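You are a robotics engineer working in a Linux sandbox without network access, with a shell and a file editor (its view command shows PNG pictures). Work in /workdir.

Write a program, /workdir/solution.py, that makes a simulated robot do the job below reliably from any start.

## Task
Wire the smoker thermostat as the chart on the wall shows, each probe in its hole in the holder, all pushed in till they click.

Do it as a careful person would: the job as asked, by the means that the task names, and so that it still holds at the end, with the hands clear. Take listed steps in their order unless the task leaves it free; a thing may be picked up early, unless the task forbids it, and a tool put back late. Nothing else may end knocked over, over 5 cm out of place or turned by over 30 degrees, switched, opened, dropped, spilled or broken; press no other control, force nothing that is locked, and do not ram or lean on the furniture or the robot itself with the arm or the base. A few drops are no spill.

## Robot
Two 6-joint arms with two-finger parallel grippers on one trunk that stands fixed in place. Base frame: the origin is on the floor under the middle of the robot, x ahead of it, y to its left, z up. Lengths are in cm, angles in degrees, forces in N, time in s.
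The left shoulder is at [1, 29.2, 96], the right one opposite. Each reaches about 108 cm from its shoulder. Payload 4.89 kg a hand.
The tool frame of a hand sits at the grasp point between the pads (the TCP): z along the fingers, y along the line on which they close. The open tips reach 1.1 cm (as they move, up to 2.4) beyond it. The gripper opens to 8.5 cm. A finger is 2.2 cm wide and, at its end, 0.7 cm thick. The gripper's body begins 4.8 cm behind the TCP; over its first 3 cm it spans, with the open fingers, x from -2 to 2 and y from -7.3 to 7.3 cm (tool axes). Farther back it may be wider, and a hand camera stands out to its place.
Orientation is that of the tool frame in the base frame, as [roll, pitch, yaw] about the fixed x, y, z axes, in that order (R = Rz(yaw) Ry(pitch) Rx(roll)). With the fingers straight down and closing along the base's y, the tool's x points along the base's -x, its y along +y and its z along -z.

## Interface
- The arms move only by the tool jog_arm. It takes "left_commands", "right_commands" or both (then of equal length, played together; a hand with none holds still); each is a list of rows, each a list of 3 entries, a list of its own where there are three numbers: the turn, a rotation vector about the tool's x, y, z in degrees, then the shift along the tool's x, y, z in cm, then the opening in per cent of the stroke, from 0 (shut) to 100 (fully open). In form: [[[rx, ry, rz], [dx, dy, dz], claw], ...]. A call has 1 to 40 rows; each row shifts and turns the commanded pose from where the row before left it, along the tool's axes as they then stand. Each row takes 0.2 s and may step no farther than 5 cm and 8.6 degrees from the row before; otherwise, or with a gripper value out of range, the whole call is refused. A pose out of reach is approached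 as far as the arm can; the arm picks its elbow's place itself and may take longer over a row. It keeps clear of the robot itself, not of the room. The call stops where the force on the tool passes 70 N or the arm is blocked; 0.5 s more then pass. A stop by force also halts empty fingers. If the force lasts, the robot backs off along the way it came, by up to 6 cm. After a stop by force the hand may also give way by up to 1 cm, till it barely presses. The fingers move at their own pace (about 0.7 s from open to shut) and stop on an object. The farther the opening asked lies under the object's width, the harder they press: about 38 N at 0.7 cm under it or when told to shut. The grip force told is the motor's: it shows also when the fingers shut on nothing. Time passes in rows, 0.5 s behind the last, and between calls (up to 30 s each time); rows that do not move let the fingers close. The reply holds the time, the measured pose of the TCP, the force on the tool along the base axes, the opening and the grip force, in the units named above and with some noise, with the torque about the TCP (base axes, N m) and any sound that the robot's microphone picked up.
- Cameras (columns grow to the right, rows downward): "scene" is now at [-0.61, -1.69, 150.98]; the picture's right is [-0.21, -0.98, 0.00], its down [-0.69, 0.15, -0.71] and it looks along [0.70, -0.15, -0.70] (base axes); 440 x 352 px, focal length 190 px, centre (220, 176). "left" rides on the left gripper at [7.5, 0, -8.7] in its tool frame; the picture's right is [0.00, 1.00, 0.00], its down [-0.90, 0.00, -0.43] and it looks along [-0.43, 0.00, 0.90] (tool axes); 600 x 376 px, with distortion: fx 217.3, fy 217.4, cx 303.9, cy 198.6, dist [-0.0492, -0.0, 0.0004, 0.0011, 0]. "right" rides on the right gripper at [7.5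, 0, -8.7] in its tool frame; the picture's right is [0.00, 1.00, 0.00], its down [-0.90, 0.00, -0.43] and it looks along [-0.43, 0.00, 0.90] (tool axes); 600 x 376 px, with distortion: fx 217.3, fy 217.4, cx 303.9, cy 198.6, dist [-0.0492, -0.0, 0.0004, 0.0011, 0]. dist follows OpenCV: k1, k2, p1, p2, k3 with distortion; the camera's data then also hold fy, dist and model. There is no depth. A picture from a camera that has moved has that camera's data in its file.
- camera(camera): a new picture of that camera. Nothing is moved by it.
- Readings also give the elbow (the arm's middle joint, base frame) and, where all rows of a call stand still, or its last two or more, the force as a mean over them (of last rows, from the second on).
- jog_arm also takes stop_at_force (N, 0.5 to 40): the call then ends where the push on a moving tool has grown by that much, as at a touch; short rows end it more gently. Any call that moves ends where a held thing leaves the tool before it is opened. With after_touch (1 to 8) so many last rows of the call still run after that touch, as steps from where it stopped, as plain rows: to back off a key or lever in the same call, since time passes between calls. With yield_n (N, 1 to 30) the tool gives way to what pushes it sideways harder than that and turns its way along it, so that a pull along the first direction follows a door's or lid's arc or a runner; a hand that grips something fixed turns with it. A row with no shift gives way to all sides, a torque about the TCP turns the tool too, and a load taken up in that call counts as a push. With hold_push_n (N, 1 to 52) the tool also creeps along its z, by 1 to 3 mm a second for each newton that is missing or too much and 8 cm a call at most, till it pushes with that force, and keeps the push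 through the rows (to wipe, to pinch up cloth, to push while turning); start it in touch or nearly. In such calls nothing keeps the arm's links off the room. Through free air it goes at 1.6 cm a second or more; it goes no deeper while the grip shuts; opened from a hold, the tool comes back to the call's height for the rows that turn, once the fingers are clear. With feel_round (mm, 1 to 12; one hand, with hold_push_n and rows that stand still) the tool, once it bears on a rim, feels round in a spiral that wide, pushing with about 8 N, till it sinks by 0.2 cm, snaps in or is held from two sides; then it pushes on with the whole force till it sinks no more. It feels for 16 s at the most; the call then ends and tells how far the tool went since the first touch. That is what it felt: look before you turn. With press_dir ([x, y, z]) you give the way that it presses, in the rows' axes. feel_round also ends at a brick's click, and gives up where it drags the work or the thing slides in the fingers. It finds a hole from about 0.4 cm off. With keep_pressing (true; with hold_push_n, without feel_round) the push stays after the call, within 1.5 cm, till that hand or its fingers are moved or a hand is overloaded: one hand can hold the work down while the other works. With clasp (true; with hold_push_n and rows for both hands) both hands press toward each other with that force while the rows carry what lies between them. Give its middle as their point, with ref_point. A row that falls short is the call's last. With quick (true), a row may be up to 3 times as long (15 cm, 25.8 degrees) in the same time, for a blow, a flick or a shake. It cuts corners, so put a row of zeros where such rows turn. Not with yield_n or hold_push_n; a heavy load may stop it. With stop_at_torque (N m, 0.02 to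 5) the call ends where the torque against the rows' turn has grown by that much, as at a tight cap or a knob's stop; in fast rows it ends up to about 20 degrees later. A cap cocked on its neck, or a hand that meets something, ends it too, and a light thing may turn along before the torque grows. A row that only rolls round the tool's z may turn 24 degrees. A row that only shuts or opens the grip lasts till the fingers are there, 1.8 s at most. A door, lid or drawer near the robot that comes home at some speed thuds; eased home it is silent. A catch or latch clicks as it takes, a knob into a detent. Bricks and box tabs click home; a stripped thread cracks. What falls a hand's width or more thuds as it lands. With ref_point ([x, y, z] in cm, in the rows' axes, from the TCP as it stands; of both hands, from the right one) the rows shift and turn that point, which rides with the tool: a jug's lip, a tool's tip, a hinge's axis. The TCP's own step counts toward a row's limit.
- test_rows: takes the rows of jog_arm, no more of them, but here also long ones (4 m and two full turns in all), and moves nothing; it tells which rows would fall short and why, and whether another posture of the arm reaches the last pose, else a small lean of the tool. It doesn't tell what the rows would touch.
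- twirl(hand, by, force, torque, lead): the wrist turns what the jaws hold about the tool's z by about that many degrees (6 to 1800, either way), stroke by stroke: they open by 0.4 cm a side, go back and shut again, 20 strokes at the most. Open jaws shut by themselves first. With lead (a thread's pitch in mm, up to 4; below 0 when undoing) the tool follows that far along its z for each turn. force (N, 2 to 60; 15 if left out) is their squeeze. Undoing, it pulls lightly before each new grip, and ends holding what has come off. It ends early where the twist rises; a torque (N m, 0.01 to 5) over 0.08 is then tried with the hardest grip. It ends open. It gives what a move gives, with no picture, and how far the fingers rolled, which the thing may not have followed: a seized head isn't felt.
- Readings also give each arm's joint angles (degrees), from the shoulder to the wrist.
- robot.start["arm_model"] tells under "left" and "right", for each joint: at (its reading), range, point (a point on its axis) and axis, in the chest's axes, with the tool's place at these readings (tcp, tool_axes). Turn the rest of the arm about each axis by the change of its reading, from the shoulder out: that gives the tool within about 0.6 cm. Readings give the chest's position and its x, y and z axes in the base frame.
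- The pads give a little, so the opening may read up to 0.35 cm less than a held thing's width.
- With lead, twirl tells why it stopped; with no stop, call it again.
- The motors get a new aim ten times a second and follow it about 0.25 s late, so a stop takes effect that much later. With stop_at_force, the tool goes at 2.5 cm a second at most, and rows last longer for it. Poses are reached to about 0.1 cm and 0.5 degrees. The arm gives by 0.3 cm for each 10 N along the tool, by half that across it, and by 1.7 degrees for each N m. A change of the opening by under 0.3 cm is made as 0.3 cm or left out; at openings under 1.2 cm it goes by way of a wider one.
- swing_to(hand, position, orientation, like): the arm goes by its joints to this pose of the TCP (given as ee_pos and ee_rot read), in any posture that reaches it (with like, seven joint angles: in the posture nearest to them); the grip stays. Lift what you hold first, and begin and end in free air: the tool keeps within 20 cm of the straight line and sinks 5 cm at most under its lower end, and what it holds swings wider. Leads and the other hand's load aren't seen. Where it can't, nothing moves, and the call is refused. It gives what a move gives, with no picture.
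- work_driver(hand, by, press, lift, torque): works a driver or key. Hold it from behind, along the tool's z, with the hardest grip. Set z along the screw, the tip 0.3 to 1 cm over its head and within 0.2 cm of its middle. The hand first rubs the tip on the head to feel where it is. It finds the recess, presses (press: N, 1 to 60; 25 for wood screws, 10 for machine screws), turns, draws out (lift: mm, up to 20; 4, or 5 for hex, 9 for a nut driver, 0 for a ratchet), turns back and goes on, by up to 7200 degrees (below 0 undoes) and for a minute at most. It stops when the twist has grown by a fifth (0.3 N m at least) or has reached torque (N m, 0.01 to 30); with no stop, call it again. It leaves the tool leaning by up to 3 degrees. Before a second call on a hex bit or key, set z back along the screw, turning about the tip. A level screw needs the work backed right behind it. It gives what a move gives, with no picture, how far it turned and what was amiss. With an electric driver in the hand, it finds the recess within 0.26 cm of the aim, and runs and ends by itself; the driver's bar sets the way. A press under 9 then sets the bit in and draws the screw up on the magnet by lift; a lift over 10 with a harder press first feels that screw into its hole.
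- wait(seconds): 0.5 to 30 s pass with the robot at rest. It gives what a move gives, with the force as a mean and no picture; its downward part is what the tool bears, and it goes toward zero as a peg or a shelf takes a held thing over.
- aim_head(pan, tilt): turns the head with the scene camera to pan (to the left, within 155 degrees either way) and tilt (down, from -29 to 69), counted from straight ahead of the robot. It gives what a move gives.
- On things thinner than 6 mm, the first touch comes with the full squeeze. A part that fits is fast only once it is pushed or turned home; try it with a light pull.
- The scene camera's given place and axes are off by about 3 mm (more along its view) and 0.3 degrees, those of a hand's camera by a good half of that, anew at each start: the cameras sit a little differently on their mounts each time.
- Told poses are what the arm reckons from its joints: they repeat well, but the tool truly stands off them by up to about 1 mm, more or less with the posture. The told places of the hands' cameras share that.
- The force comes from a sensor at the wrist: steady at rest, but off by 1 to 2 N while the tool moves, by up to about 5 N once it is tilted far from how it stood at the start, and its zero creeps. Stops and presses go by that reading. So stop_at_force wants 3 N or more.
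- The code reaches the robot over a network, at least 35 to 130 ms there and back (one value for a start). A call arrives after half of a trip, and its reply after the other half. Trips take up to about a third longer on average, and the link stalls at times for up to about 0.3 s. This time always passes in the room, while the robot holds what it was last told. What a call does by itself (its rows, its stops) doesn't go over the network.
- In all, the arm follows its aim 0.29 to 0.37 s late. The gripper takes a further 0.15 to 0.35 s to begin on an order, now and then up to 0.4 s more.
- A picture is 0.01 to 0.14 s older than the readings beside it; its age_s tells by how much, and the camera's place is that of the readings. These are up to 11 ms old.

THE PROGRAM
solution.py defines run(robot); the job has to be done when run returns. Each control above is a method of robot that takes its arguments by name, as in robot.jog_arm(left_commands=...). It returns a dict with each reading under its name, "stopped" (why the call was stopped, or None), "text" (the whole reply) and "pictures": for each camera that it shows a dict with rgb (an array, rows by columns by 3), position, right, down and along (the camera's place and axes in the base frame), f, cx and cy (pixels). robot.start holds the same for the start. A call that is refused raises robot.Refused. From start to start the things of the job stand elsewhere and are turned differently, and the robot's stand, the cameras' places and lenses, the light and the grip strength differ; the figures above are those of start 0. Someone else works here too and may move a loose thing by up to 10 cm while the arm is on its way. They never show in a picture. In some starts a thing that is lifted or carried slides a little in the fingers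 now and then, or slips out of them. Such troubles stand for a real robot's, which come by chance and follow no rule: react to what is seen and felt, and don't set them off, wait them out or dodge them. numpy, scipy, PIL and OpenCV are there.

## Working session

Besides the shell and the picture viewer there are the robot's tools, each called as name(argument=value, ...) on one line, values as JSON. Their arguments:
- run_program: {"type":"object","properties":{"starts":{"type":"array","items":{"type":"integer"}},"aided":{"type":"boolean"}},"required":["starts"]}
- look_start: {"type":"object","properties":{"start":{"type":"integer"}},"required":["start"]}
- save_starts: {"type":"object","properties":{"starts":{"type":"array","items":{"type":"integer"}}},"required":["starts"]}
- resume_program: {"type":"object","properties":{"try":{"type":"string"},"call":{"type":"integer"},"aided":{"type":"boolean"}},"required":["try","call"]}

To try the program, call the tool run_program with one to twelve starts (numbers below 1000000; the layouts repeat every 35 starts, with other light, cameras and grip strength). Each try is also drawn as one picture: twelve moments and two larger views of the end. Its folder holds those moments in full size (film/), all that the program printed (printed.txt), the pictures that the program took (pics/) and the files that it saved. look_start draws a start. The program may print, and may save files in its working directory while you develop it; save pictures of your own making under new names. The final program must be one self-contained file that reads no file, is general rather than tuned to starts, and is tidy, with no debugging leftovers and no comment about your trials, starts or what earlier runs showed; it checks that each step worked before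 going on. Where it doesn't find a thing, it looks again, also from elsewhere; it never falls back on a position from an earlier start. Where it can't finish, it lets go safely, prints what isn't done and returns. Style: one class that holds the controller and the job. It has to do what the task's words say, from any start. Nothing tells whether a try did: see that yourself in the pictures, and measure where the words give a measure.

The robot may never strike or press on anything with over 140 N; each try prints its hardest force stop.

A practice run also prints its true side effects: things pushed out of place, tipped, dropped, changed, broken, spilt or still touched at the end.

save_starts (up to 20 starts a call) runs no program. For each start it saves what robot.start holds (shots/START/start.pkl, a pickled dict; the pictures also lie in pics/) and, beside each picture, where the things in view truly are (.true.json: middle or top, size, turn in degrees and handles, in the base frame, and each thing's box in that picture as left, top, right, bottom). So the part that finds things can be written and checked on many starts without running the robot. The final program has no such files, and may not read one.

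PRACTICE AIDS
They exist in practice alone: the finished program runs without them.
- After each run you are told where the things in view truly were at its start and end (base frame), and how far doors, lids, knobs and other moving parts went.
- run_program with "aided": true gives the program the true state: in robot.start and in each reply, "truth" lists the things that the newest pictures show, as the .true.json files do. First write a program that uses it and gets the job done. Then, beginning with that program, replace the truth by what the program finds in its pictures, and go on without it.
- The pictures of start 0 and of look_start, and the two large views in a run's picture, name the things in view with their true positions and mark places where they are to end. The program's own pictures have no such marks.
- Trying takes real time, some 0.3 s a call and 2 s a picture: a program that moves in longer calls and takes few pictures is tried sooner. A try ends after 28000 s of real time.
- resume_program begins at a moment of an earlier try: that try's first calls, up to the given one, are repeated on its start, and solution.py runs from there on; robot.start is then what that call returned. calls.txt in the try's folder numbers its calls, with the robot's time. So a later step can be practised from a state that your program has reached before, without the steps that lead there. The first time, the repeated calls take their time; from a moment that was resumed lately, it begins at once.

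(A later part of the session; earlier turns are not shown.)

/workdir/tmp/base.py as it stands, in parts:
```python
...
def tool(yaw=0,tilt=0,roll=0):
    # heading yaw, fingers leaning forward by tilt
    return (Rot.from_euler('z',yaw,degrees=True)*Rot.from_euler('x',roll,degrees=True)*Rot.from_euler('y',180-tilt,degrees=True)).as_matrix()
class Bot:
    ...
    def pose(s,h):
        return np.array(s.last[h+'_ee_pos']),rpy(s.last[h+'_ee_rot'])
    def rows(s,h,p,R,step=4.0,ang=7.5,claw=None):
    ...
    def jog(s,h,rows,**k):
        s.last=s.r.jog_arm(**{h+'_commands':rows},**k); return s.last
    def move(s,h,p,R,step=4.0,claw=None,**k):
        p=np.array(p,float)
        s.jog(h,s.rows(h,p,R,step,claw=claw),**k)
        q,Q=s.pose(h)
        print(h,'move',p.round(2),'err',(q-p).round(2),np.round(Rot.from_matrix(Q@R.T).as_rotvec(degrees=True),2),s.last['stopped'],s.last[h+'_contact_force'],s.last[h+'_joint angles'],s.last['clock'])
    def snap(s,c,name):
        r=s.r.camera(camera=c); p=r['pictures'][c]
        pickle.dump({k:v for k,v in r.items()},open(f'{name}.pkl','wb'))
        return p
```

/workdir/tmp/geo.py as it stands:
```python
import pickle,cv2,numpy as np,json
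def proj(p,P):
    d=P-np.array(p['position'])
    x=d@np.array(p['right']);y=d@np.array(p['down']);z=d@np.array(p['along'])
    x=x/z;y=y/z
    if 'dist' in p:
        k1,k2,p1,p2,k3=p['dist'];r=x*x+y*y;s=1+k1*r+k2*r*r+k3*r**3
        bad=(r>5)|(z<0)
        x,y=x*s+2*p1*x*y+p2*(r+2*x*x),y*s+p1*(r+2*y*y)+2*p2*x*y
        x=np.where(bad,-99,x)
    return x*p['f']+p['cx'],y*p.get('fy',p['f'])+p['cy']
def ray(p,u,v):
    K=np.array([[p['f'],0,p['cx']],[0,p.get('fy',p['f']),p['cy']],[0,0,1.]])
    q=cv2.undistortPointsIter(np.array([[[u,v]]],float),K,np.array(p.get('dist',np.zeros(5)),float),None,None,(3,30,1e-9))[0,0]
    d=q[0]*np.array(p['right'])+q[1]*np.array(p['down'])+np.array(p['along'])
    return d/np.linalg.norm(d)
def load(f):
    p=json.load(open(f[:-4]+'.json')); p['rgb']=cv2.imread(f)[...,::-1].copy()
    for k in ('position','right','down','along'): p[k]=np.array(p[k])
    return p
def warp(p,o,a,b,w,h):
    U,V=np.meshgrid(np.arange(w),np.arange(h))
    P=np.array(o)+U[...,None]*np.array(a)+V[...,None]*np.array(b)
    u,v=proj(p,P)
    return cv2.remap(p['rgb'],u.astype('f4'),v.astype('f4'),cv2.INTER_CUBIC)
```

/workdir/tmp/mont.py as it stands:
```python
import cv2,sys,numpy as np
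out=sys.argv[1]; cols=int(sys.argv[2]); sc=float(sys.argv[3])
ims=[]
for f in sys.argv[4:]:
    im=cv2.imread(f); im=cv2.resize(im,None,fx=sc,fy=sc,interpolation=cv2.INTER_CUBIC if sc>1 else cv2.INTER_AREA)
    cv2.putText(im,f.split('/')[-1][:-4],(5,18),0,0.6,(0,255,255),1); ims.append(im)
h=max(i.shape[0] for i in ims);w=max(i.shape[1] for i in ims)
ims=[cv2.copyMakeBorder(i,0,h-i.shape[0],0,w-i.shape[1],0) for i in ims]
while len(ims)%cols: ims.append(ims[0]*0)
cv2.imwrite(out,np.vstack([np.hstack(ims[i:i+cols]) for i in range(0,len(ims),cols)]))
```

View /workdir/tmp/a.png

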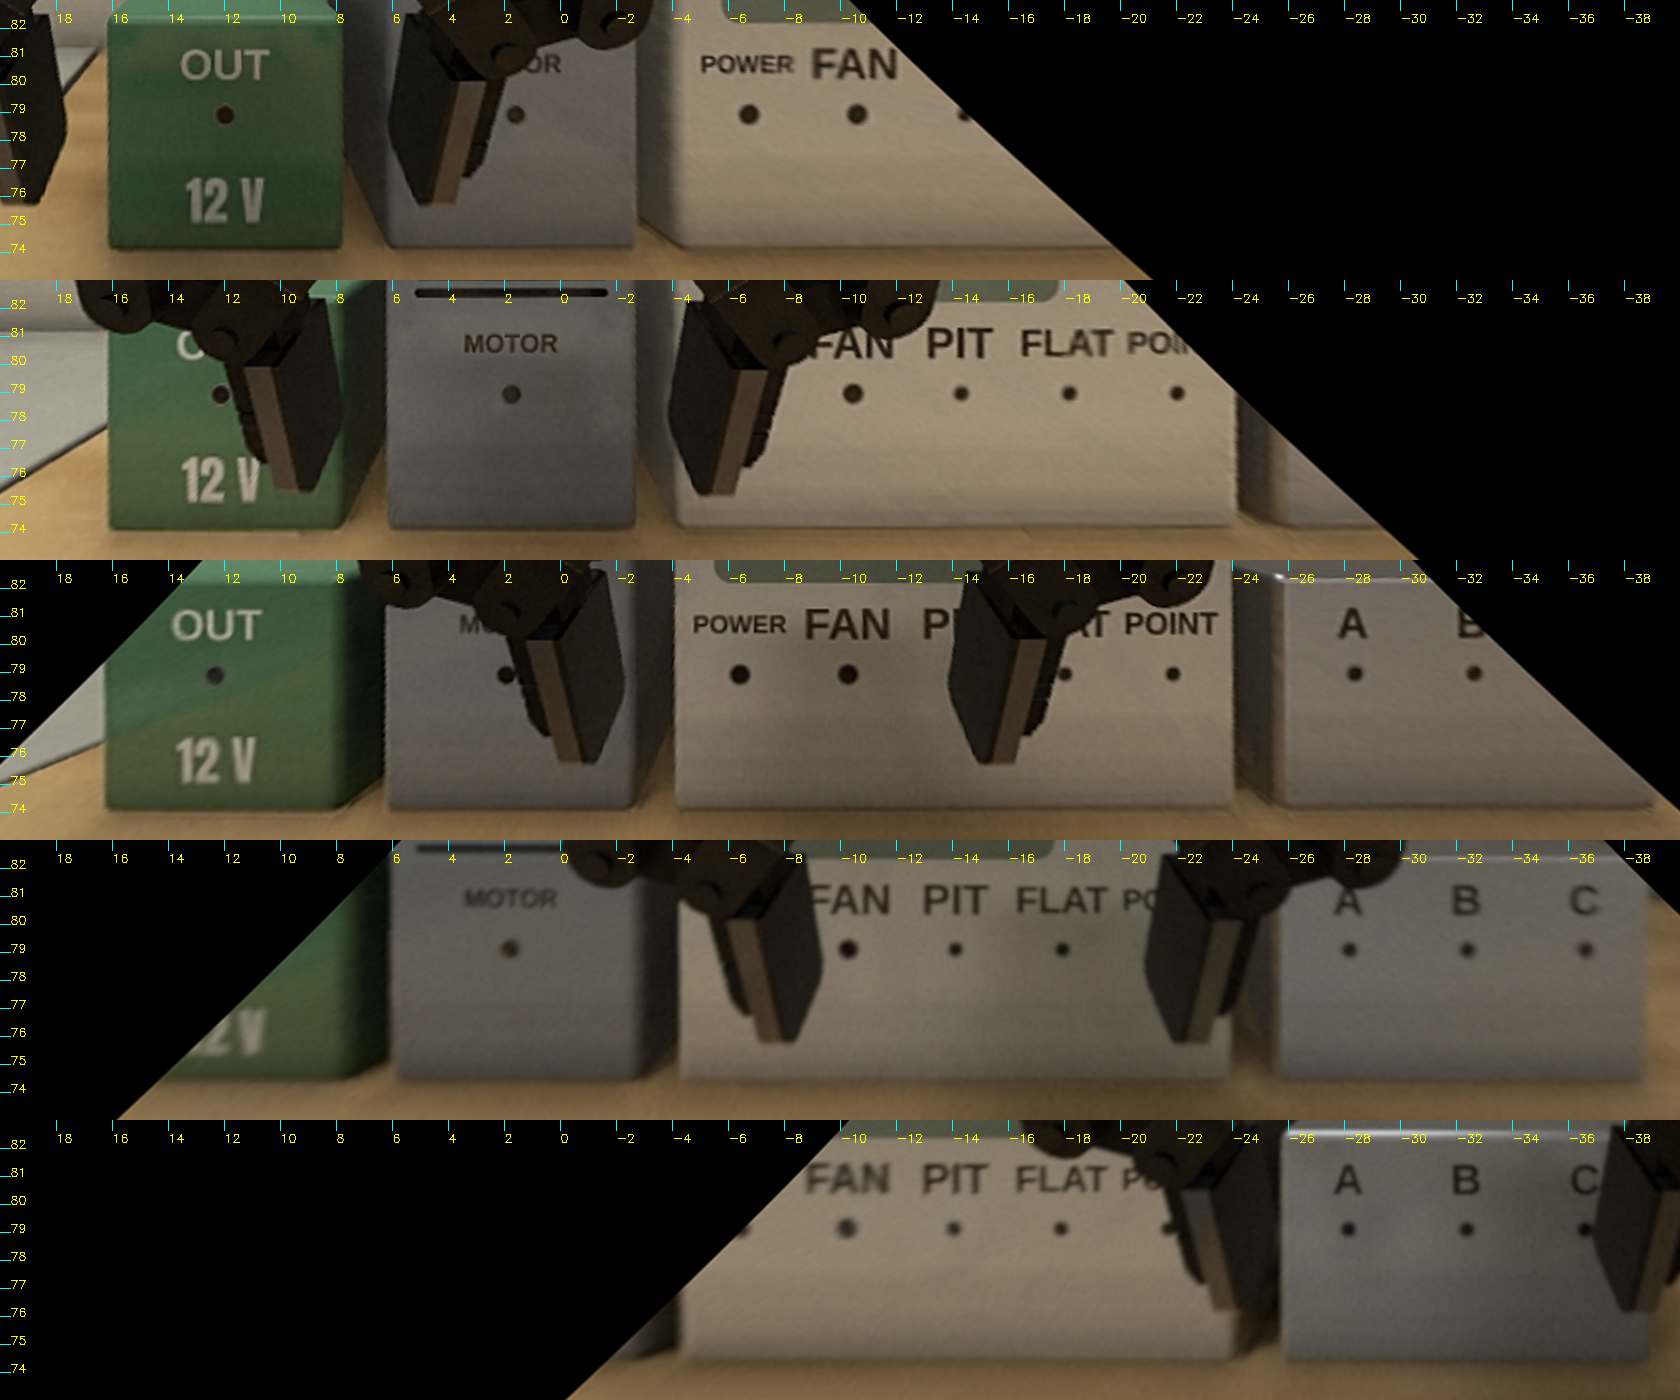

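```bash
cd /workdir; cat > tmp/t.py <<'E'
import sys; sys.path.insert(0,'tmp')
from geo import *
ims=[]
for n,c,yaw in [('009_left',(80.8,-12.6),-101),('009_left',(81.5,-7.5),-101),('009_left',(78.7,-3.1),-79),('007_left',(77.6,2.1),-74),('019_right',(76.6,-33.1),-99),('019_right',(76.3,-38.3),-97),('012_left',(70.1,8.0),-105),('021_right',(80.8,-12.6),-101)]:
    p=load(f'runs/004_start3/pics/{n}.png')
    h=np.radians(yaw+90); a=np.array([np.cos(h),np.sin(h),0]); b=np.array([np.sin(h),-np.cos(h),0])
    S=60
    im=warp(p,np.array([*c,74.7])-4*a-1.5*b,a/S,b/S,12*S,3*S)
    for y in range(-4,8):
        cv2.line(im,((y+4)*S,0),((y+4)*S,20),(0,255,255),1);cv2.putText(im,str(y),((y+4)*S,22),0,0.4,(255,255,0))
    ims.append(im)
cv2.imwrite('tmp/a.png',np.vstack([np.hstack(ims[i:i+2]) for i in range(0,8,2)])[...,::-1])
E
python3 tmp/t.py
```

```text
(no output)
```

View /workdir/tmp/a.png

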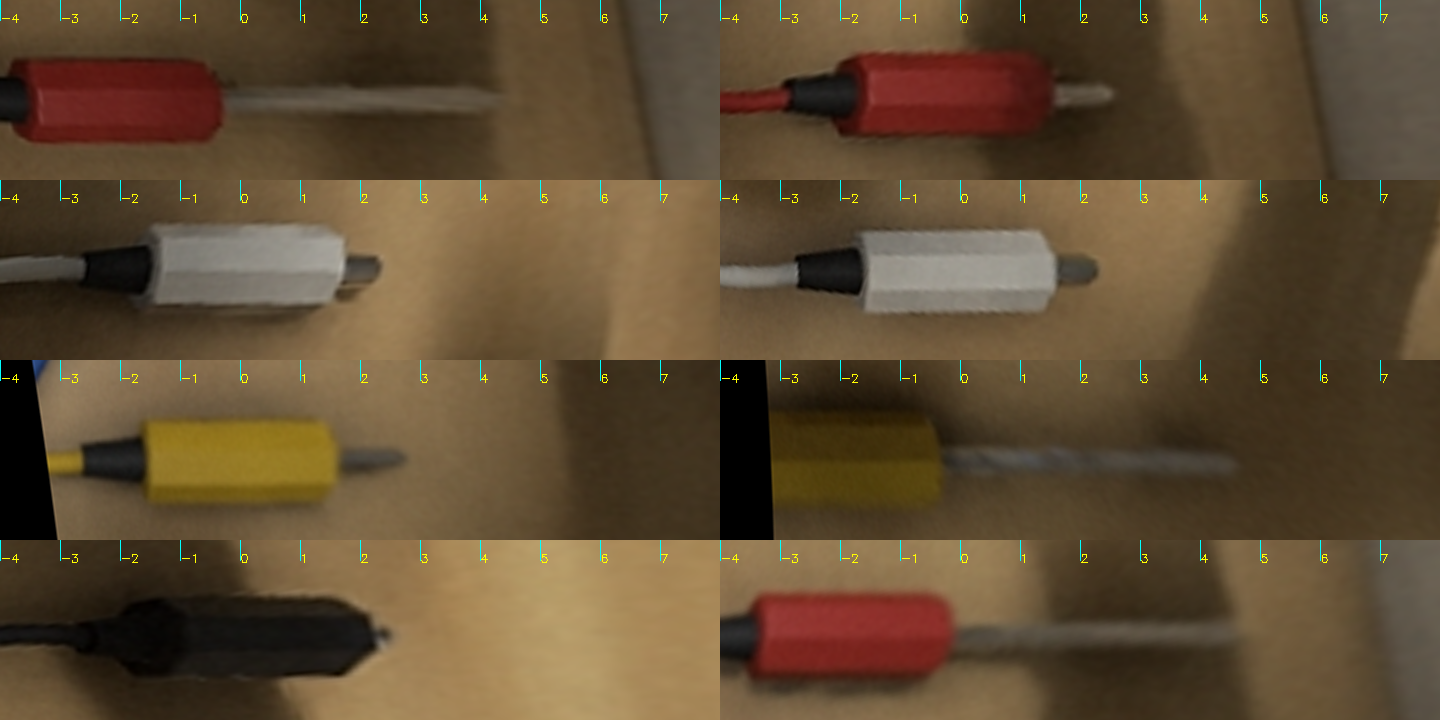

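```bash
cd /workdir; cat tmp/base.py - > solution.py <<'E'
def show(b,h,tag):
    L=b.last
    print(tag,L[h+'_ee_pos'],L[h+'_ee_rot'],'F',L[h+'_contact_force'],'T',L[h+'_ft_torque'],'open',L[h+'_opening'],L[h+'_grasp_force'],L['stopped'],{k:v for k,v in L.items() if not k.startswith(('left_','right_','chest','head','left j','right j')) and k not in('text','pictures','truth','stopped')})
def tr(r,name):
    print([ (t['name'],t['centre'],t.get('yaw'),t.get('tilt'),t.get('foot_top_z')) for t in r.get('truth',[]) if t['name'].startswith(name) and 'lead' not in t['name']])
def run(robot):
    b=Bot(robot); h='right'
    print(type(robot.start['truth']), str(robot.start['truth'])[:300])
    b.move(h,[68,-48,80],tool(0,15),claw=35)
    for c in (35,15):
        b.move(h,[68,-48,77.5],tool(0,15),claw=c)
        b.move(h,[68,-48,75.5],tool(0,15),step=0.1,stop_at_force=3)
        show(b,h,'touch')
        b.last=robot.wait(seconds=0.5); show(b,h,'wait')
    b.move(h,[68,-48,82],tool(0,15),claw=35)
    R=tool(25,15); d=np.array([np.cos(np.radians(25)),np.sin(np.radians(25)),0])
    G=np.array([78.3,-22.0,74.7])-0.45*d
    P=G-2.0*R[:,2]
    b.move(h,P+[0,0,4],R); b.snap(h,'p0')
    b.move(h,P,R,step=0.5,stop_at_force=4); show(b,h,'down'); b.snap(h,'p1')
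    b.jog(h,[[[0,0,0],[0,0,0],0]]); b.claw[h]=0; show(b,h,'shut'); b.snap(h,'p2')
    b.move(h,P+[0,0,4.3],R,step=1); show(b,h,'lift'); b.snap(h,'p3')
    R=tool(0,15)
    H=np.array([88.2,-17.8,79.0])
    P=H-[3.15,0,0]-2.0*R[:,2]
    b.move(h,P-[2,0,0],R,step=1); show(b,h,'pre'); b.snap(h,'p4')
    b.move('left',[80,2,92],tool(-90,15))
    b.move('left',[81,-5,83],tool(-90,30))
    r=robot.camera(camera='left'); tr(r,'blue')
    b.move('left',[80,2,92],tool(-90,15))
    b.move(h,P-[0.3,0,0],R,step=1); show(b,h,'pre'); b.snap(h,'p5')
    for i in range(12):
        b.jog(h,[[[0,0,0],(R.T@[0.1,0,0]).tolist(),0]]*2+[[[0,0,0],[0,0,0],0]]*2); show(b,h,f'in{i}')
        if abs(b.last[h+'_contact_force'][0])>28: break
    print(b.last['text'])
    r=robot.camera(camera=h); tr(r,'blue')
E
```

```text
(no output)
```

run_program(starts=[3], aided=true)

```text
start 3: the program crashed; ended at 4 s after 3 calls; force stops 0; side effects: none; picture: runs/005_start3/film.png
truly, at the start (base frame, cm): black lead middle [61.6, 12.9, 74.1]; black plug middle [71.4, 12.9, 74.7], turned -105.0 degrees; black plug middle [70.1, 8.0, 74.7], turned -105.0 degrees; white lead middle [69.0, -3.1, 74.4]; white plug middle [77.6, 2.1, 74.7], turned -74.0 degrees; white plug middle [78.7, -3.1, 74.7], turned -79.0 degrees; red lead middle [71.2, -8.0, 74.3]; red plug middle [81.5, -7.5, 74.7], turned -101.0 degrees; red probe middle [80.8, -12.6, 74.7], turned -101.0 degrees; blue lead middle [70.2, -28.4, 74.3]; blue plug middle [78.3, -22.0, 74.7], turned -65.0 degrees; blue probe middle [80.7, -26.5, 74.7], turned -65.0 degrees; yellow lead middle [66.4, -34.1, 74.4]; yellow plug middle [76.6, -33.1, 74.7], turned -99.0 degrees; yellow probe middle [76.3, -38.3,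 74.7], turned -97.0 degrees; drip pan middle [53.2, 35.2, 76.1], turned 0.0 degrees
truly, at the end (base frame, cm): black lead middle [61.6, 12.9, 74.1]; black plug middle [71.4, 12.9, 74.7], turned -105.0 degrees; black plug middle [70.1, 8.0, 74.7], turned -105.0 degrees; white lead middle [69.0, -3.1, 74.4]; white plug middle [77.6, 2.1, 74.7], turned -74.0 degrees; white plug middle [78.7, -3.1, 74.7], turned -79.0 degrees; red lead middle [71.2, -8.0, 74.3]; red plug middle [81.5, -7.5, 74.7], turned -101.0 degrees; red probe middle [80.8, -12.6, 74.7], turned -101.0 degrees; blue lead middle [70.2, -28.4, 74.3]; blue plug middle [78.3, -22.0, 74.7], turned -65.0 degrees; blue probe middle [80.7, -26.5, 74.7], turned -65.0 degrees; yellow lead middle [66.4, -34.1, 74.4]; yellow plug middle [76.6, -33.1, 74.7], turned -99.0 degrees; yellow probe middle [76.3, -38.3, 74.7], turned -97.0 degrees; drip pan middle [53.2, 35.2, 76.1], turned 0.0 degrees
<class 'list'> [{'name': 'black lead', 'centre': [61.6, 12.9, 74.1], 'corners': [[56.6, 10.7, 73.9], [67.9, 8.5, 74.7], [69.2, 13.5, 74.7], [58.7, 17.3, 74.0]], 'top_z': 74.7}, {'name': 'black plug', 'centre': [71.4, 12.9, 74.7], 'size': [1.4, 1.4, 5.0], 'yaw': -105.0, 'tilt': 90, 'foot_top_z': [73.9, 75.4]}, {'na
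right move [ 68. -48.  80.] err [-4.82  5.88  9.02] [-0.11  4.5   0.28] stopped in row 11 (right hand): the arm was blocked; the commanded pose is now the measured one [-0.2, 0.3, 0.2] [-14.9, 16.0, 0.0, 115.2, 141.3, 87.4, -14.9] 2.7
right move [ 68.  -48.   77.5] err [-4.69  5.8  11.19] [-0.31  4.3   0.33] stopped in row 2 (right hand): the arm was blocked (forearm on something outside); the commanded pose is now the measured one [-0.2, 0.3, 0.1] [-14.9, 16.5, 0.0, 115.3, 142.2, 87.5, -15.0] 3.5
Traceback (most recent call last):
  File "solution.py", line 45, in run
    b.move(h,[68,-48,75.5],tool(0,15),step=0.1,stop_at_force=3)
    ~~~~~~^^^^^^^^^^^^^^^^^^^^^^^^^^^^^^^^^^^^^^^^^^^^^^^^^^^^^
  File "solution.py", line 27, in move
    s.jog(h,s.rows(h,p,R,step,claw=claw),**k)
    ~~~~~^^^^^^^^^^^^^^^^^^^^^^^^^^^^^^^^^^^^
  File "solution.py", line 24, in jog
    s.last=s.r.jog_arm(**{h+'_commands':rows},**k); return s.last
           ~~~~~~~~~~~^^^^^^^^^^^^^^^^^^^^^^^^^^^^
Refused: the rows must be a list of 1 to 40 entries
```

View /workdir/runs/005_start3/film.png

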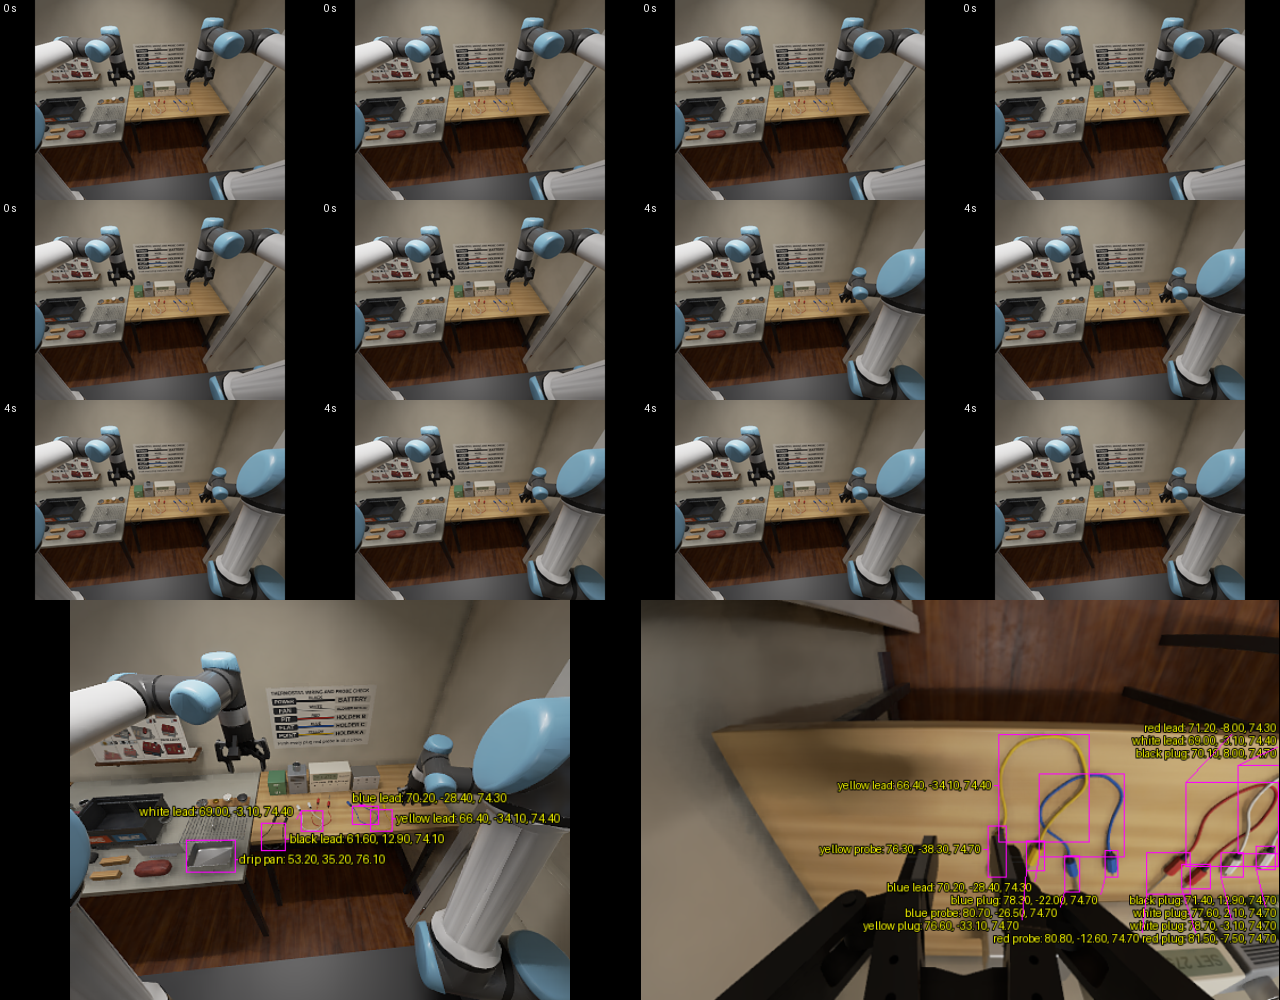

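```bash
cd /workdir; cat > tmp/kin.py <<'E'
import numpy as np,pickle
from scipy.spatial.transform import Rotation as Rot
from scipy.optimize import least_squares
M=pickle.load(open('/workdir/shots/0/start.pkl','rb'))['arm_model']
def fk(h,q):
    m=M[h]; R=np.eye(3); t=np.zeros(3); pts=[];axs=[]
    for a,p,ax,qq in zip(m['at'],m['point'],m['axis'],q):
        p=np.array(p);ax=np.array(ax)
        pts.append(R@p+t+[0,0,96]);axs.append(R@ax)
        r=Rot.from_rotvec(ax*np.radians(qq-a)).as_matrix()
        t=t+R@(p-r@p); R=R@r
    return R@np.array(m['tcp'])+t+[0,0,96],R@np.array(m['tool_axes']).T,np.array(pts),np.array(axs)
def ik(h,p,R,q0=None):
    q0=np.array(M[h]['at'] if q0 is None else q0,float)
    def f(q):
        P,Q,_,_=fk(h,q); return np.r_[P-p,Rot.from_matrix(Q@R.T).as_rotvec()*30]
    r=least_squares(f,q0); return r.x,np.linalg.norm(r.fun)
if __name__=='__main__':
    np.set_printoptions(precision=1,suppress=True)
    for q in ([-14.9,16.5,0,115.3,142.2,87.5,-15],[-6.2,41.0,0.0,86.5,127.7,89.7,-6.2]):
        P,R,pts,ax=fk('right',q); print(P);print(pts)
E
python3 tmp/kin.py
cat > tmp/t.py <<'E'
import sys; sys.path.insert(0,'tmp')
from geo import *
ims=[]
for s,c in ((3,'right'),(3,'left'),(9,'right'),(3,'scene')):
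    p=load(f'shots/{s}/pics/000_{c}.png')
    im=warp(p,[110,-20,0],[0,-1/5,0],[-1/5,0,0],400,700)
    for x in range(-20,110,10):
        cv2.line(im,(0,(110-x)*5),(400,(110-x)*5),(0,155,155),1);cv2.putText(im,str(x),(0,(110-x)*5),0,0.4,(255,255,0))
    for y in range(-100,-20,10):
        cv2.line(im,((-20-y)*5,0),((-20-y)*5,700),(0,155,155),1);cv2.putText(im,str(y),((-20-y)*5,12),0,0.4,(255,255,0))
    ims.append(im)
cv2.imwrite('tmp/a.png',(255*(np.hstack(ims)[...,::-1]/255.)**0.7).astype('u1'))
E
python3 tmp/t.py
```

```text
[ 63.3 -42.3  88.6]
[[  6.  -42.   96. ]
 [  9.6 -28.7  96. ]
 [  9.6 -28.7  96. ]
 [ 17.8 -44.4 136.8]
 [ 46.1 -51.9 110.6]
 [ 49.4 -39.7 110.6]
 [ 60.7 -42.2 102.6]]
[ 76.1 -36.   80. ]
[[  6.  -42.   96. ]
 [  7.5 -28.3  96. ]
 [  7.5 -28.3  96. ]
 [ 33.8 -44.3 128.1]
 [ 64.7 -47.7 104.2]
 [ 66.1 -35.  104.2]
 [ 76.1 -36.1  94.3]]
```

View /workdir/tmp/a.png

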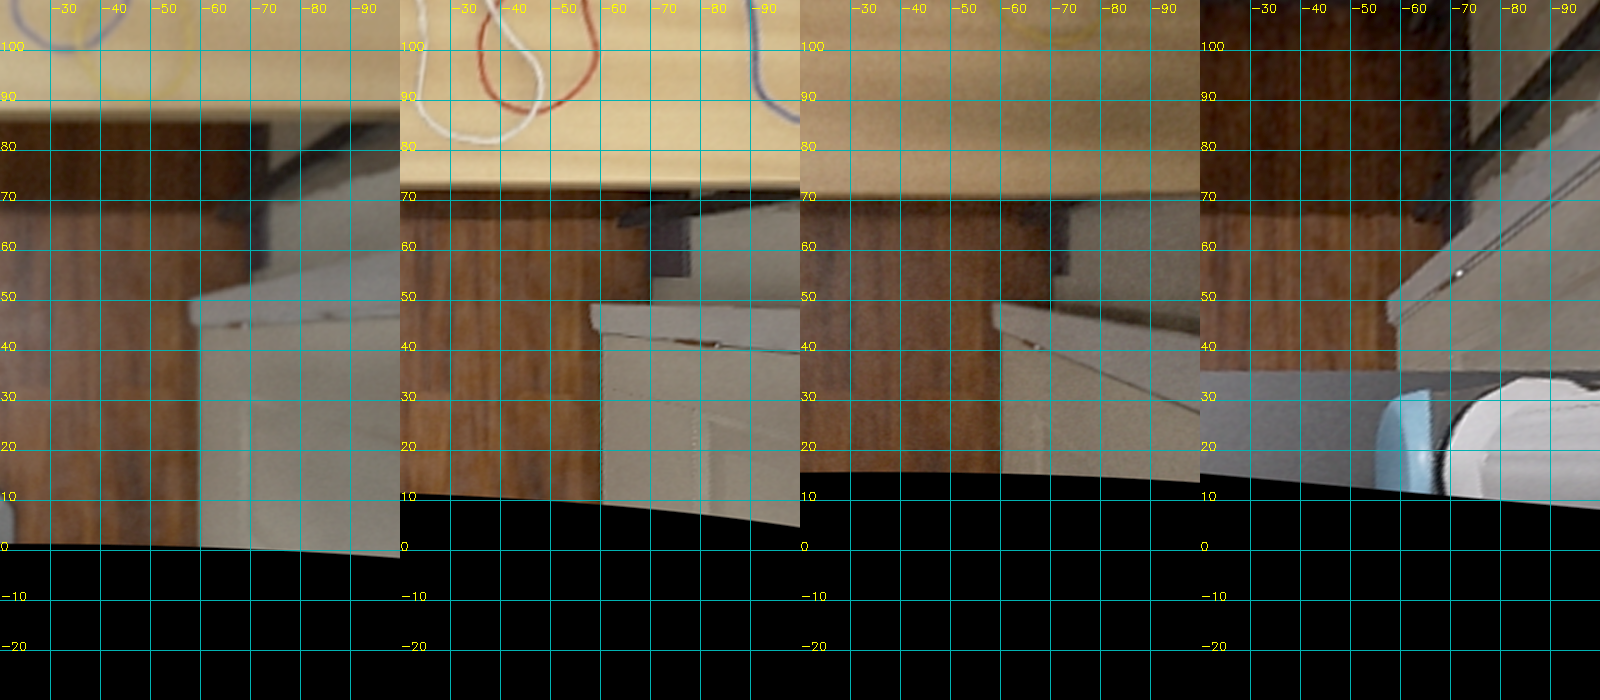

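```bash
cd /workdir; sed -i 's/\[68,-48,/[72,-18,/g; /print(type(robot.start/d' solution.py; sed -i 's/b.move(h,\[72,-18,75.5\]/b.move(h,[72,-18,75.8]/' solution.py
```

```text
(no output)
```

run_program(starts=[3], aided=true)

```text
start 3: the program ran to its end; ended at 47 s after 37 calls; force stops 0; side effects: th blue a is still touched; picture: runs/006_start3/film.png
truly, at the start (base frame, cm): black lead middle [61.6, 12.9, 74.1]; black plug middle [71.4, 12.9, 74.7], turned -105.0 degrees; black plug middle [70.1, 8.0, 74.7], turned -105.0 degrees; white lead middle [69.0, -3.1, 74.4]; white plug middle [77.6, 2.1, 74.7], turned -74.0 degrees; white plug middle [78.7, -3.1, 74.7], turned -79.0 degrees; red lead middle [71.2, -8.0, 74.3]; red plug middle [81.5, -7.5, 74.7], turned -101.0 degrees; red probe middle [80.8, -12.6, 74.7], turned -101.0 degrees; blue lead middle [70.2, -28.4, 74.3]; blue plug middle [78.3, -22.0, 74.7], turned -65.0 degrees; blue probe middle [80.7, -26.5, 74.7], turned -65.0 degrees; yellow lead middle [66.4, -34.1, 74.4]; yellow plug middle [76.6, -33.1, 74.7], turned -99.0 degrees; yellow probe middle [76.3, -38.3, 74.7], turned -97.0 degrees; drip pan middle [53.2, 35.2, 76.1], turned 0.0 degrees
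truly, at the end (base frame, cm): black lead middle [61.6, 12.9, 74.1]; white lead middle [69.0, -3.1, 74.4]; white plug middle [77.6, 2.1, 74.7], turned -74.0 degrees; white plug middle [78.7, -3.1, 74.7], turned -79.0 degrees; red lead middle [71.2, -8.0, 74.3]; red plug middle [81.5, -7.5, 74.7], turned -101.0 degrees; red probe middle [80.8, -12.6, 74.7], turned -101.0 degrees; blue lead middle [74.8, -19.6, 75.7]; blue plug middle [86.7, -17.8, 79.0], turned -90.0 degrees; blue probe middle [81.9, -27.4, 74.7], turned -111.0 degrees; yellow lead middle [66.4, -33.9, 74.3]; yellow plug middle [76.6, -32.9, 74.7], turned -104.0 degrees; yellow probe middle [76.3, -38.3, 74.7], turned -97.0 degrees; chimney cap middle [84.7, 28.5, 76.6], turned -90.0 degrees; fittings board middle [84.7, 38.2, 75.5], turned -90.0 degrees; cooking grate middle [70.3, 38.2, 75.9], turned -90.0 degrees
.89] [-179.9, 15.0, 179.7] F [-0.2, 0.0, -0.6] T [0.01, -0.08, 0.01] open 1.34 35.4 None {'clock': 31.6}
in1 [84.6, -17.8, 80.99] [180.0, 15.1, 179.8] F [-2.0, 1.6, 1.6] T [-0.02, -0.13, 0.03] open 1.34 35.8 None {'clock': 33.1}
in2 [84.72, -17.79, 80.98] [-179.9, 15.1, 179.7] F [-4.6, 1.0, 2.2] T [-0.03, -0.13, 0.02] open 1.34 36.1 None {'clock': 34.5}
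in3 [85.02, -17.81, 80.97] [180.0, 15.1, 179.7] F [-3.3, 1.4, 1.6] T [-0.04, -0.16, 0.04] open 1.34 35.7 None {'clock': 35.9}
in4 [85.12, -17.81, 81.0] [-179.9, 15.0, 179.7] F [-6.2, 0.5, 2.4] T [0.01, -0.11, 0.04] open 1.34 35.5 None {'clock': 37.4}
in5 [85.23, -17.79, 81.03] [-179.9, 14.6, 179.8] F [-9.8, 0.4, 2.8] T [-0.04, -0.04, 0.0] open 1.34 35.4 None {'clock': 38.8}
in6 [85.31, -17.8, 80.99] [-179.9, 14.5, 179.8] F [-13.8, -0.1, 4.6] T [0.0, 0.04, 0.01] open 1.34 35.6 None {'clock': 40.2}
in7 [85.64, -17.8, 80.99] [-179.9, 14.7, 179.8] F [-9.4, 0.3, 3.4] T [0.02, -0.1, 0.05] open 1.34 35.7 None {'clock': 41.7, 'heard': 'snap'}
in8 [85.75, -17.79, 80.98] [-179.9, 14.6, 179.8] F [-11.9, 0.3, 4.5] T [-0.03, -0.05, 0.03] open 1.34 35.4 None {'clock': 43.1}
in9 [85.76, -17.79, 81.0] [-179.9, 14.3, 179.8] F [-21.4, -0.1, 6.6] T [-0.06, 0.0, 0.01] open 1.34 36.2 None {'clock': 44.5}
in10 [85.77, -17.79, 81.01] [-179.8, 14.0, 179.8] F [-27.5, -0.7, 7.3] T [-0.04, 0.11, 0.01] open 1.34 35.5 None {'clock': 46.0}
in11 [85.8, -17.79, 80.99] [-179.8, 13.6, 179.8] F [-34.4, -1.3, 7.7] T [-0.02, 0.26, 0.01] open 1.34 35.9 None {'clock': 47.4}
clock: 47.4
left_ee_pos: [80.03, 1.89, 91.51]
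left_ee_rot: [-178.9, 15.4, 90.1]
left_contact_force: [-0.5, -0.1, -0.7]
left_mean force: [-0.56, -0.06, -0.84]
left_ft_torque: [-0.04, -0.08, -0.01]
left_opening: 8.51
left_grasp_force: 0.0
left_joint angles: [14.9, 50.1, 0.0, 53.2, 106.2, 74.8, -74.8]
left_elbow: [37.31, 32.99, 123.31]
right_ee_pos: [85.8, -17.79, 80.99]
right_ee_rot: [-179.8, 13.6, 179.8]
right_contact_force: [-34.4, -1.3, 7.7]
right_mean force: [-33.74, -1.26, 7.87]
right_ft_torque: [-0.02, 0.26, 0.01]
right_opening: 1.34
right_grasp_force: 35.9
right_joint angles: [8.2, 52.0, 0.0, 68.7, 134.1, 92.1, 8.2]
right_elbow: [39.01, -36.5, 122.22]
right joints allow a turn about the tool's z of: [160.0, -180.0]
chest position: [-0.09, -0.0, 96.02]
chest axes: [[1.0, 0.0, 0.001], [0.0, 1.0, 0.0], [-0.001, 0.0, 1.0]]
head pan, tilt: [-5.2, 42.9]
[('blue plug', [86.7, -17.8, 79.0], -90.0, 90, [78.3, 79.8]), ('blue probe', [81.9, -27.4, 74.7], -111.0, 90, [73.9, 75.5])]
```

```bash
cd /workdir; head -28 runs/006_start3/printed.txt | cut -c1-260; python3 tmp/mont.py tmp/a.png 3 1 $(ls runs/006_start3/pics/*.png | grep -v 000_)
```

```text
right move [ 72. -18.  80.] err [-0.03  0.06  0.  ] [ 0.   0.2 -0.2] None [-0.6, 0.4, 0.5] [10.0, 38.4, 0.0, 98.1, 151.1, 92.6, 9.8] 2.8
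right move [ 72.  -18.   77.5] err [-0.03 -0.02  0.05] [-0.   0.   0.3] None [-0.2, 0.2, 0.6] [9.8, 40.8, 0.0, 98.6, 154.2, 92.4, 9.2] 3.7
right move [ 72.  -18.   75.8] err [ 0.05 -0.01  0.8 ] [-0.   0.  -0.2] stopped in row 13 (right hand): the force on the tool changed by as much as was asked; the commanded pose now lies on the row's line, as far along as the tool got [-0.1, 0.0, 0.1] [9.9, 41
touch [72.05, -18.01, 76.6] [-180.0, 15.0, 179.8] F [-0.1, 0.0, 0.1] T [0.0, -0.05, 0.01] open 3.01 0.1 stopped in row 13 (right hand): the force on the tool changed by as much as was asked; the commanded pose now lies on the row's line, as far along as the to
wait [72.05, -18.01, 76.6] [-180.0, 15.0, 179.8] F [-0.3, 0.1, 0.1] T [-0.01, -0.05, 0.01] open 3.01 0.0 None {'clock': 7.9}
right move [ 72.  -18.   77.5] err [-0.06 -0.03 -0.05] [0.  0.  0.3] None [0.2, 0.3, -0.4] [9.8, 40.9, 0.0, 98.7, 154.3, 92.4, 9.2] 9.4
right move [ 72.  -18.   75.8] err [ 0.   -0.03  0.88] [ 0.   0.1 -0.2] stopped in row 12 (right hand): the force on the tool changed by as much as was asked; the commanded pose now lies on the row's line, as far along as the tool got [0.1, 0.2, 0.7] [9.9, 41.
touch [72.0, -18.03, 76.68] [-180.0, 14.9, 179.8] F [0.1, 0.2, 0.7] T [-0.04, 0.01, 0.0] open 1.28 0.0 stopped in row 12 (right hand): the force on the tool changed by as much as was asked; the commanded pose now lies on the row's line, as far along as the too
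wait [72.0, -18.03, 76.68] [-180.0, 14.9, 179.8] F [0.0, 0.4, 0.4] T [-0.06, -0.02, 0.0] open 1.28 0.0 None {'clock': 13.2}
right move [ 72. -18.  82.] err [ 0.   -0.04  0.03] [ 0.  -0.1  0.3] None [0.2, 0.3, -0.3] [9.8, 36.4, 0.0, 98.0, 149.3, 92.5, 9.2] 14.3
right move [ 77.42 -22.41  80.63] err [-0.03  0.07 -0.04] [ 0.08 -0.18  0.  ] None [-0.4, 0.3, -0.3] [3.1, 41.0, 0.0, 91.6, 146.8, 84.3, -21.3] 15.8
right move [ 77.42 -22.41  76.63] err [ 0.02 -0.06 -0.02] [ 0.08 -0.18  0.  ] None [-0.8, 0.1, 0.5] [3.0, 44.9, 0.0, 92.0, 151.0, 84.4, -21.3] 18.1
down [77.44, -22.47, 76.61] [180.0, 15.2, -155.0] F [-0.8, 0.1, 0.5] T [-0.02, -0.09, -0.02] open 3.01 0.0 None {'clock': 18.1}
shut [77.45, -22.43, 76.68] [180.0, 15.2, -155.0] F [0.2, 0.0, 1.9] T [-0.05, -0.07, -0.01] open 1.41 36.0 None {'clock': 19.6}
right move [ 77.42 -22.41  80.93] err [-0.03  0.08 -0.11] [ 0.09  0.26 -0.05] None [0.0, 0.0, -0.8] [3.1, 40.9, 0.0, 91.1, 145.7, 84.4, -21.1] 21.2
lift [77.39, -22.33, 80.82] [179.8, 14.8, -155.1] F [0.0, 0.0, -0.8] T [0.0, -0.05, -0.02] open 1.41 35.7 None {'clock': 21.2}
right move [ 82.53 -17.8   80.93] err [ 0.06 -0.07  0.06] [-0.1  -0.2   0.07] None [-0.4, -0.1, -0.2] [8.6, 47.8, 0.0, 77.6, 140.5, 92.3, 8.1] 23.3
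pre [82.59, -17.87, 80.99] [-179.9, 15.2, -179.9] F [-0.4, -0.1, -0.2] T [-0.01, -0.08, 0.0] open 1.34 35.3 None {'clock': 23.3}
left move [80.  2. 92.] err [ 0.01 -0.05  0.04] [-0.1  0.  -0. ] None [-1.0, 0.2, -0.8] [15.0, 49.2, 0.0, 54.3, 107.4, 75.4, -74.5] 26.6
left move [81. -5. 83.] err [0.09 0.25 0.52] [ 0.4  -1.22  0.4 ] None [-2.8, 3.7, 9.0] [15.6, 57.2, 0.0, 57.4, 124.6, 62.0, -71.7] 27.9
[('blue plug', [83.5, -17.9, 79.0], -90.0, 90, [78.3, 79.8]), ('blue probe', [81.9, -27.4, 74.7], -111.0, 90, [73.9, 75.5])]
left move [80.  2. 92.] err [ 0.14 -0.16 -0.64] [-0.5   1.16 -0.12] None [-0.4, -0.1, -1.0] [14.9, 50.1, 0.0, 53.3, 106.4, 74.7, -74.7] 29.1
right move [ 84.23 -17.8   80.93] err [ 0.02 -0.01 -0.07] [-0.1   0.   -0.33] None [-0.4, 0.3, -0.3] [8.5, 49.8, 0.0, 73.8, 138.5, 92.4, 8.5] 30.2
pre [84.25, -17.81, 80.86] [-179.9, 15.0, 179.7] F [-0.4, 0.3, -0.3] T [-0.05, -0.07, -0.02] open 1.34 36.8 None {'clock': 30.2}
in0 [84.4, -17.88, 80.89] [-179.9, 15.0, 179.7] F [-0.2, 0.0, -0.6] T [0.01, -0.08, 0.01] open 1.34 35.4 None {'clock': 31.6}
in1 [84.6, -17.8, 80.99] [180.0, 15.1, 179.8] F [-2.0, 1.6, 1.6] T [-0.02, -0.13, 0.03] open 1.34 35.8 None {'clock': 33.1}
in2 [84.72, -17.79, 80.98] [-179.9, 15.1, 179.7] F [-4.6, 1.0, 2.2] T [-0.03, -0.13, 0.02] open 1.34 36.1 None {'clock': 34.5}
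in3 [85.02, -17.81, 80.97] [180.0, 15.1, 179.7] F [-3.3, 1.4, 1.6] T [-0.04, -0.16, 0.04] open 1.34 35.7 None {'clock': 35.9}
```

View /workdir/tmp/a.png

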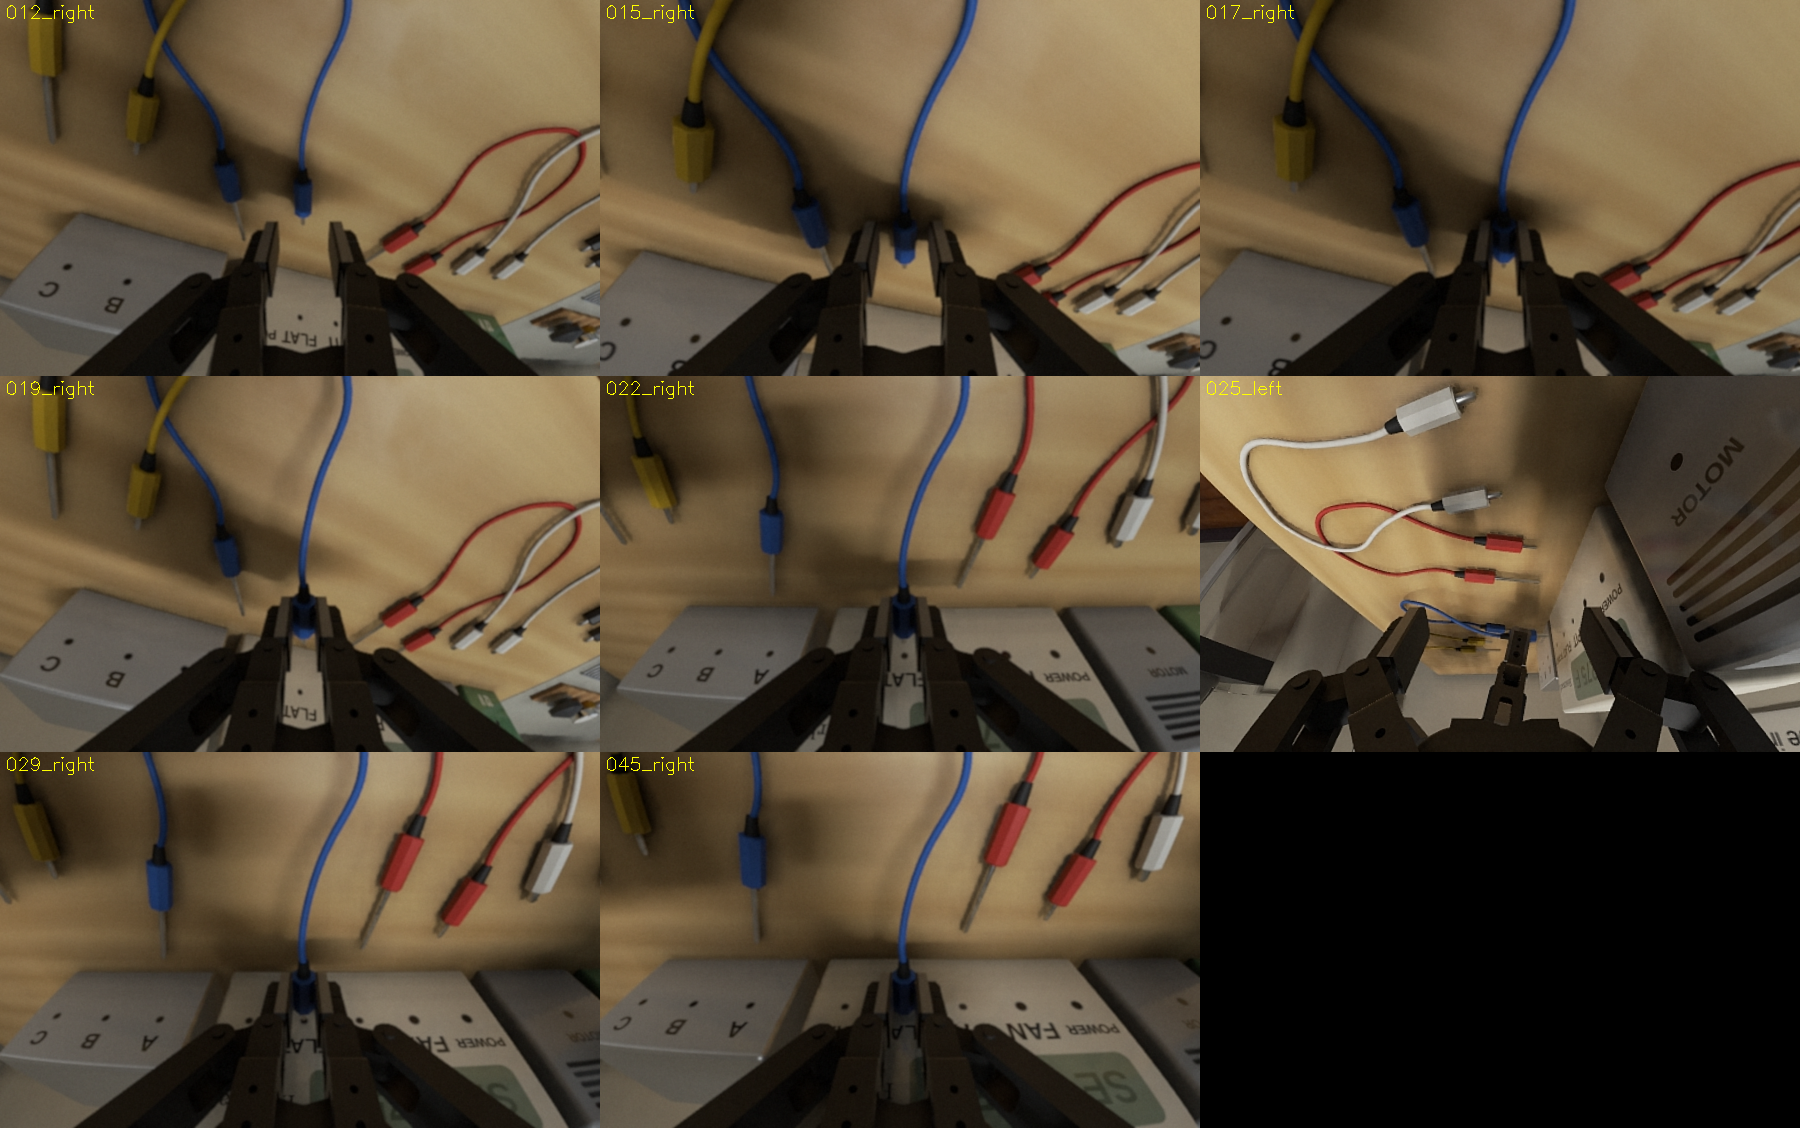

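```bash
cd /workdir; cat tmp/base.py - > solution.py <<'E'
def show(b,h,tag):
    L=b.last
    print(tag,L[h+'_ee_pos'],L[h+'_ee_rot'],'F',L.get(h+'_mean force',L[h+'_contact_force']),'T',L[h+'_ft_torque'],'open',L[h+'_opening'],(L['stopped'] or '')[:20],L.get('heard'),L['clock'])
def tr(r,name):
    o=[ (t['name'],t['centre'],t.get('yaw'),t.get('tilt')) for t in r.get('truth',[]) if t['name'].startswith(name) and 'lead' not in t['name']]
    print(o); return o
def go(b,h,p,R,step=3,**k):
    b.jog(h,b.rows(h,np.array(p,float),R,step)+k.pop('extra',[]),**k)
def one(robot,b,h,c,yaw,off,pin,hy,name):
    hd=yaw+90
    R=tool(hd,15); d=np.array([np.cos(np.radians(hd)),np.sin(np.radians(hd)),0])
    G=np.array([*c,74.7])+(off-0.25)*d
    P=G-2.1*R[:,2]
    b.claw[h]=35
    go(b,h,P+[0,0,8],R); go(b,h,P+[0,0,2],R); go(b,h,P,R,step=0.5,stop_at_force=4)
    b.jog(h,[[[0,0,0],[0,0,0],0]]); b.claw[h]=0; show(b,h,'shut')
    go(b,h,P+[-2,0,4.3],R,step=1)
    R=tool(0,15); P=np.array([88.1,hy,79.0])-[1.75+pin,0,0]-2.1*R[:,2]
    go(b,h,P-[1,0,0],R,step=1); show(b,h,'pre'); tr(robot.camera(camera=h),name)
    for oy,oz in [(0,0),(.15,0),(.25,0),(.35,0),(.45,0),(-.15,0),(-.25,0),(-.35,0),(-.45,0),(0,.15),(0,.25),(0,.35),(0,.45),(0,-.15),(0,-.25),(0,-.35),(0,-.45)]:
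        Q=P+[0,oy,oz]
        go(b,h,Q-[0.5,0,0],R,step=1); p0=b.pose(h)[0]
        st=[[[0,0,0],[0,0,0],0]]*3
        b.jog(h,[[[0,0,0],(R.T@[0.15,0,0]).tolist(),0]]*7+st,stop_at_force=10)
        print('  off',(p0-P).round(2)[1:],'->',(b.pose(h)[0]-P).round(2),end=' '); show(b,h,'')
        go(b,h,Q-[0.6,0,0],R,step=1)
    go(b,h,P-[0.5,0,0],R,step=1); tr(robot.camera(camera=h),name)
    b.jog(h,[[[0,0,0],(R.T@[0.3,0,0]).tolist(),0]]*int((pin+1.6)/0.3),stop_at_force=28); show(b,h,'push'); print((b.pose(h)[0]-P).round(2))
    b.last=robot.wait(seconds=0.5); show(b,h,'wait')
    for i in range(6):
        b.jog(h,[[[0,0,0],(R.T@[-0.15,0,0]).tolist(),0]]+st); show(b,h,'pull')
        if b.last[h+'_contact_force'][0]>5: break
    b.claw[h]=30; b.jog(h,[[[0,0,0],[0,0,0],30]]); p=b.pose(h)[0]
    go(b,h,p+[-1,0,4],R,step=1); tr(robot.camera(camera=h),name);go(b,h,p+[-6,0,12],R)
def run(robot):
    b=Bot(robot)
    one(robot,b,'right',(80.8,-12.6),-101,-2.0,5.0,-32.3,'red')
    one(robot,b,'right',(78.3,-22.0),-65,-0.2,1.4,-17.8,'blue')
    go(b,'right',[65,-30,100],tool(0,15))
    one(robot,b,'left',(71.4,12.9),-105,0,1.0,12.0,'black')
    robot.camera(camera='scene')
E
```

```text
(no output)
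```

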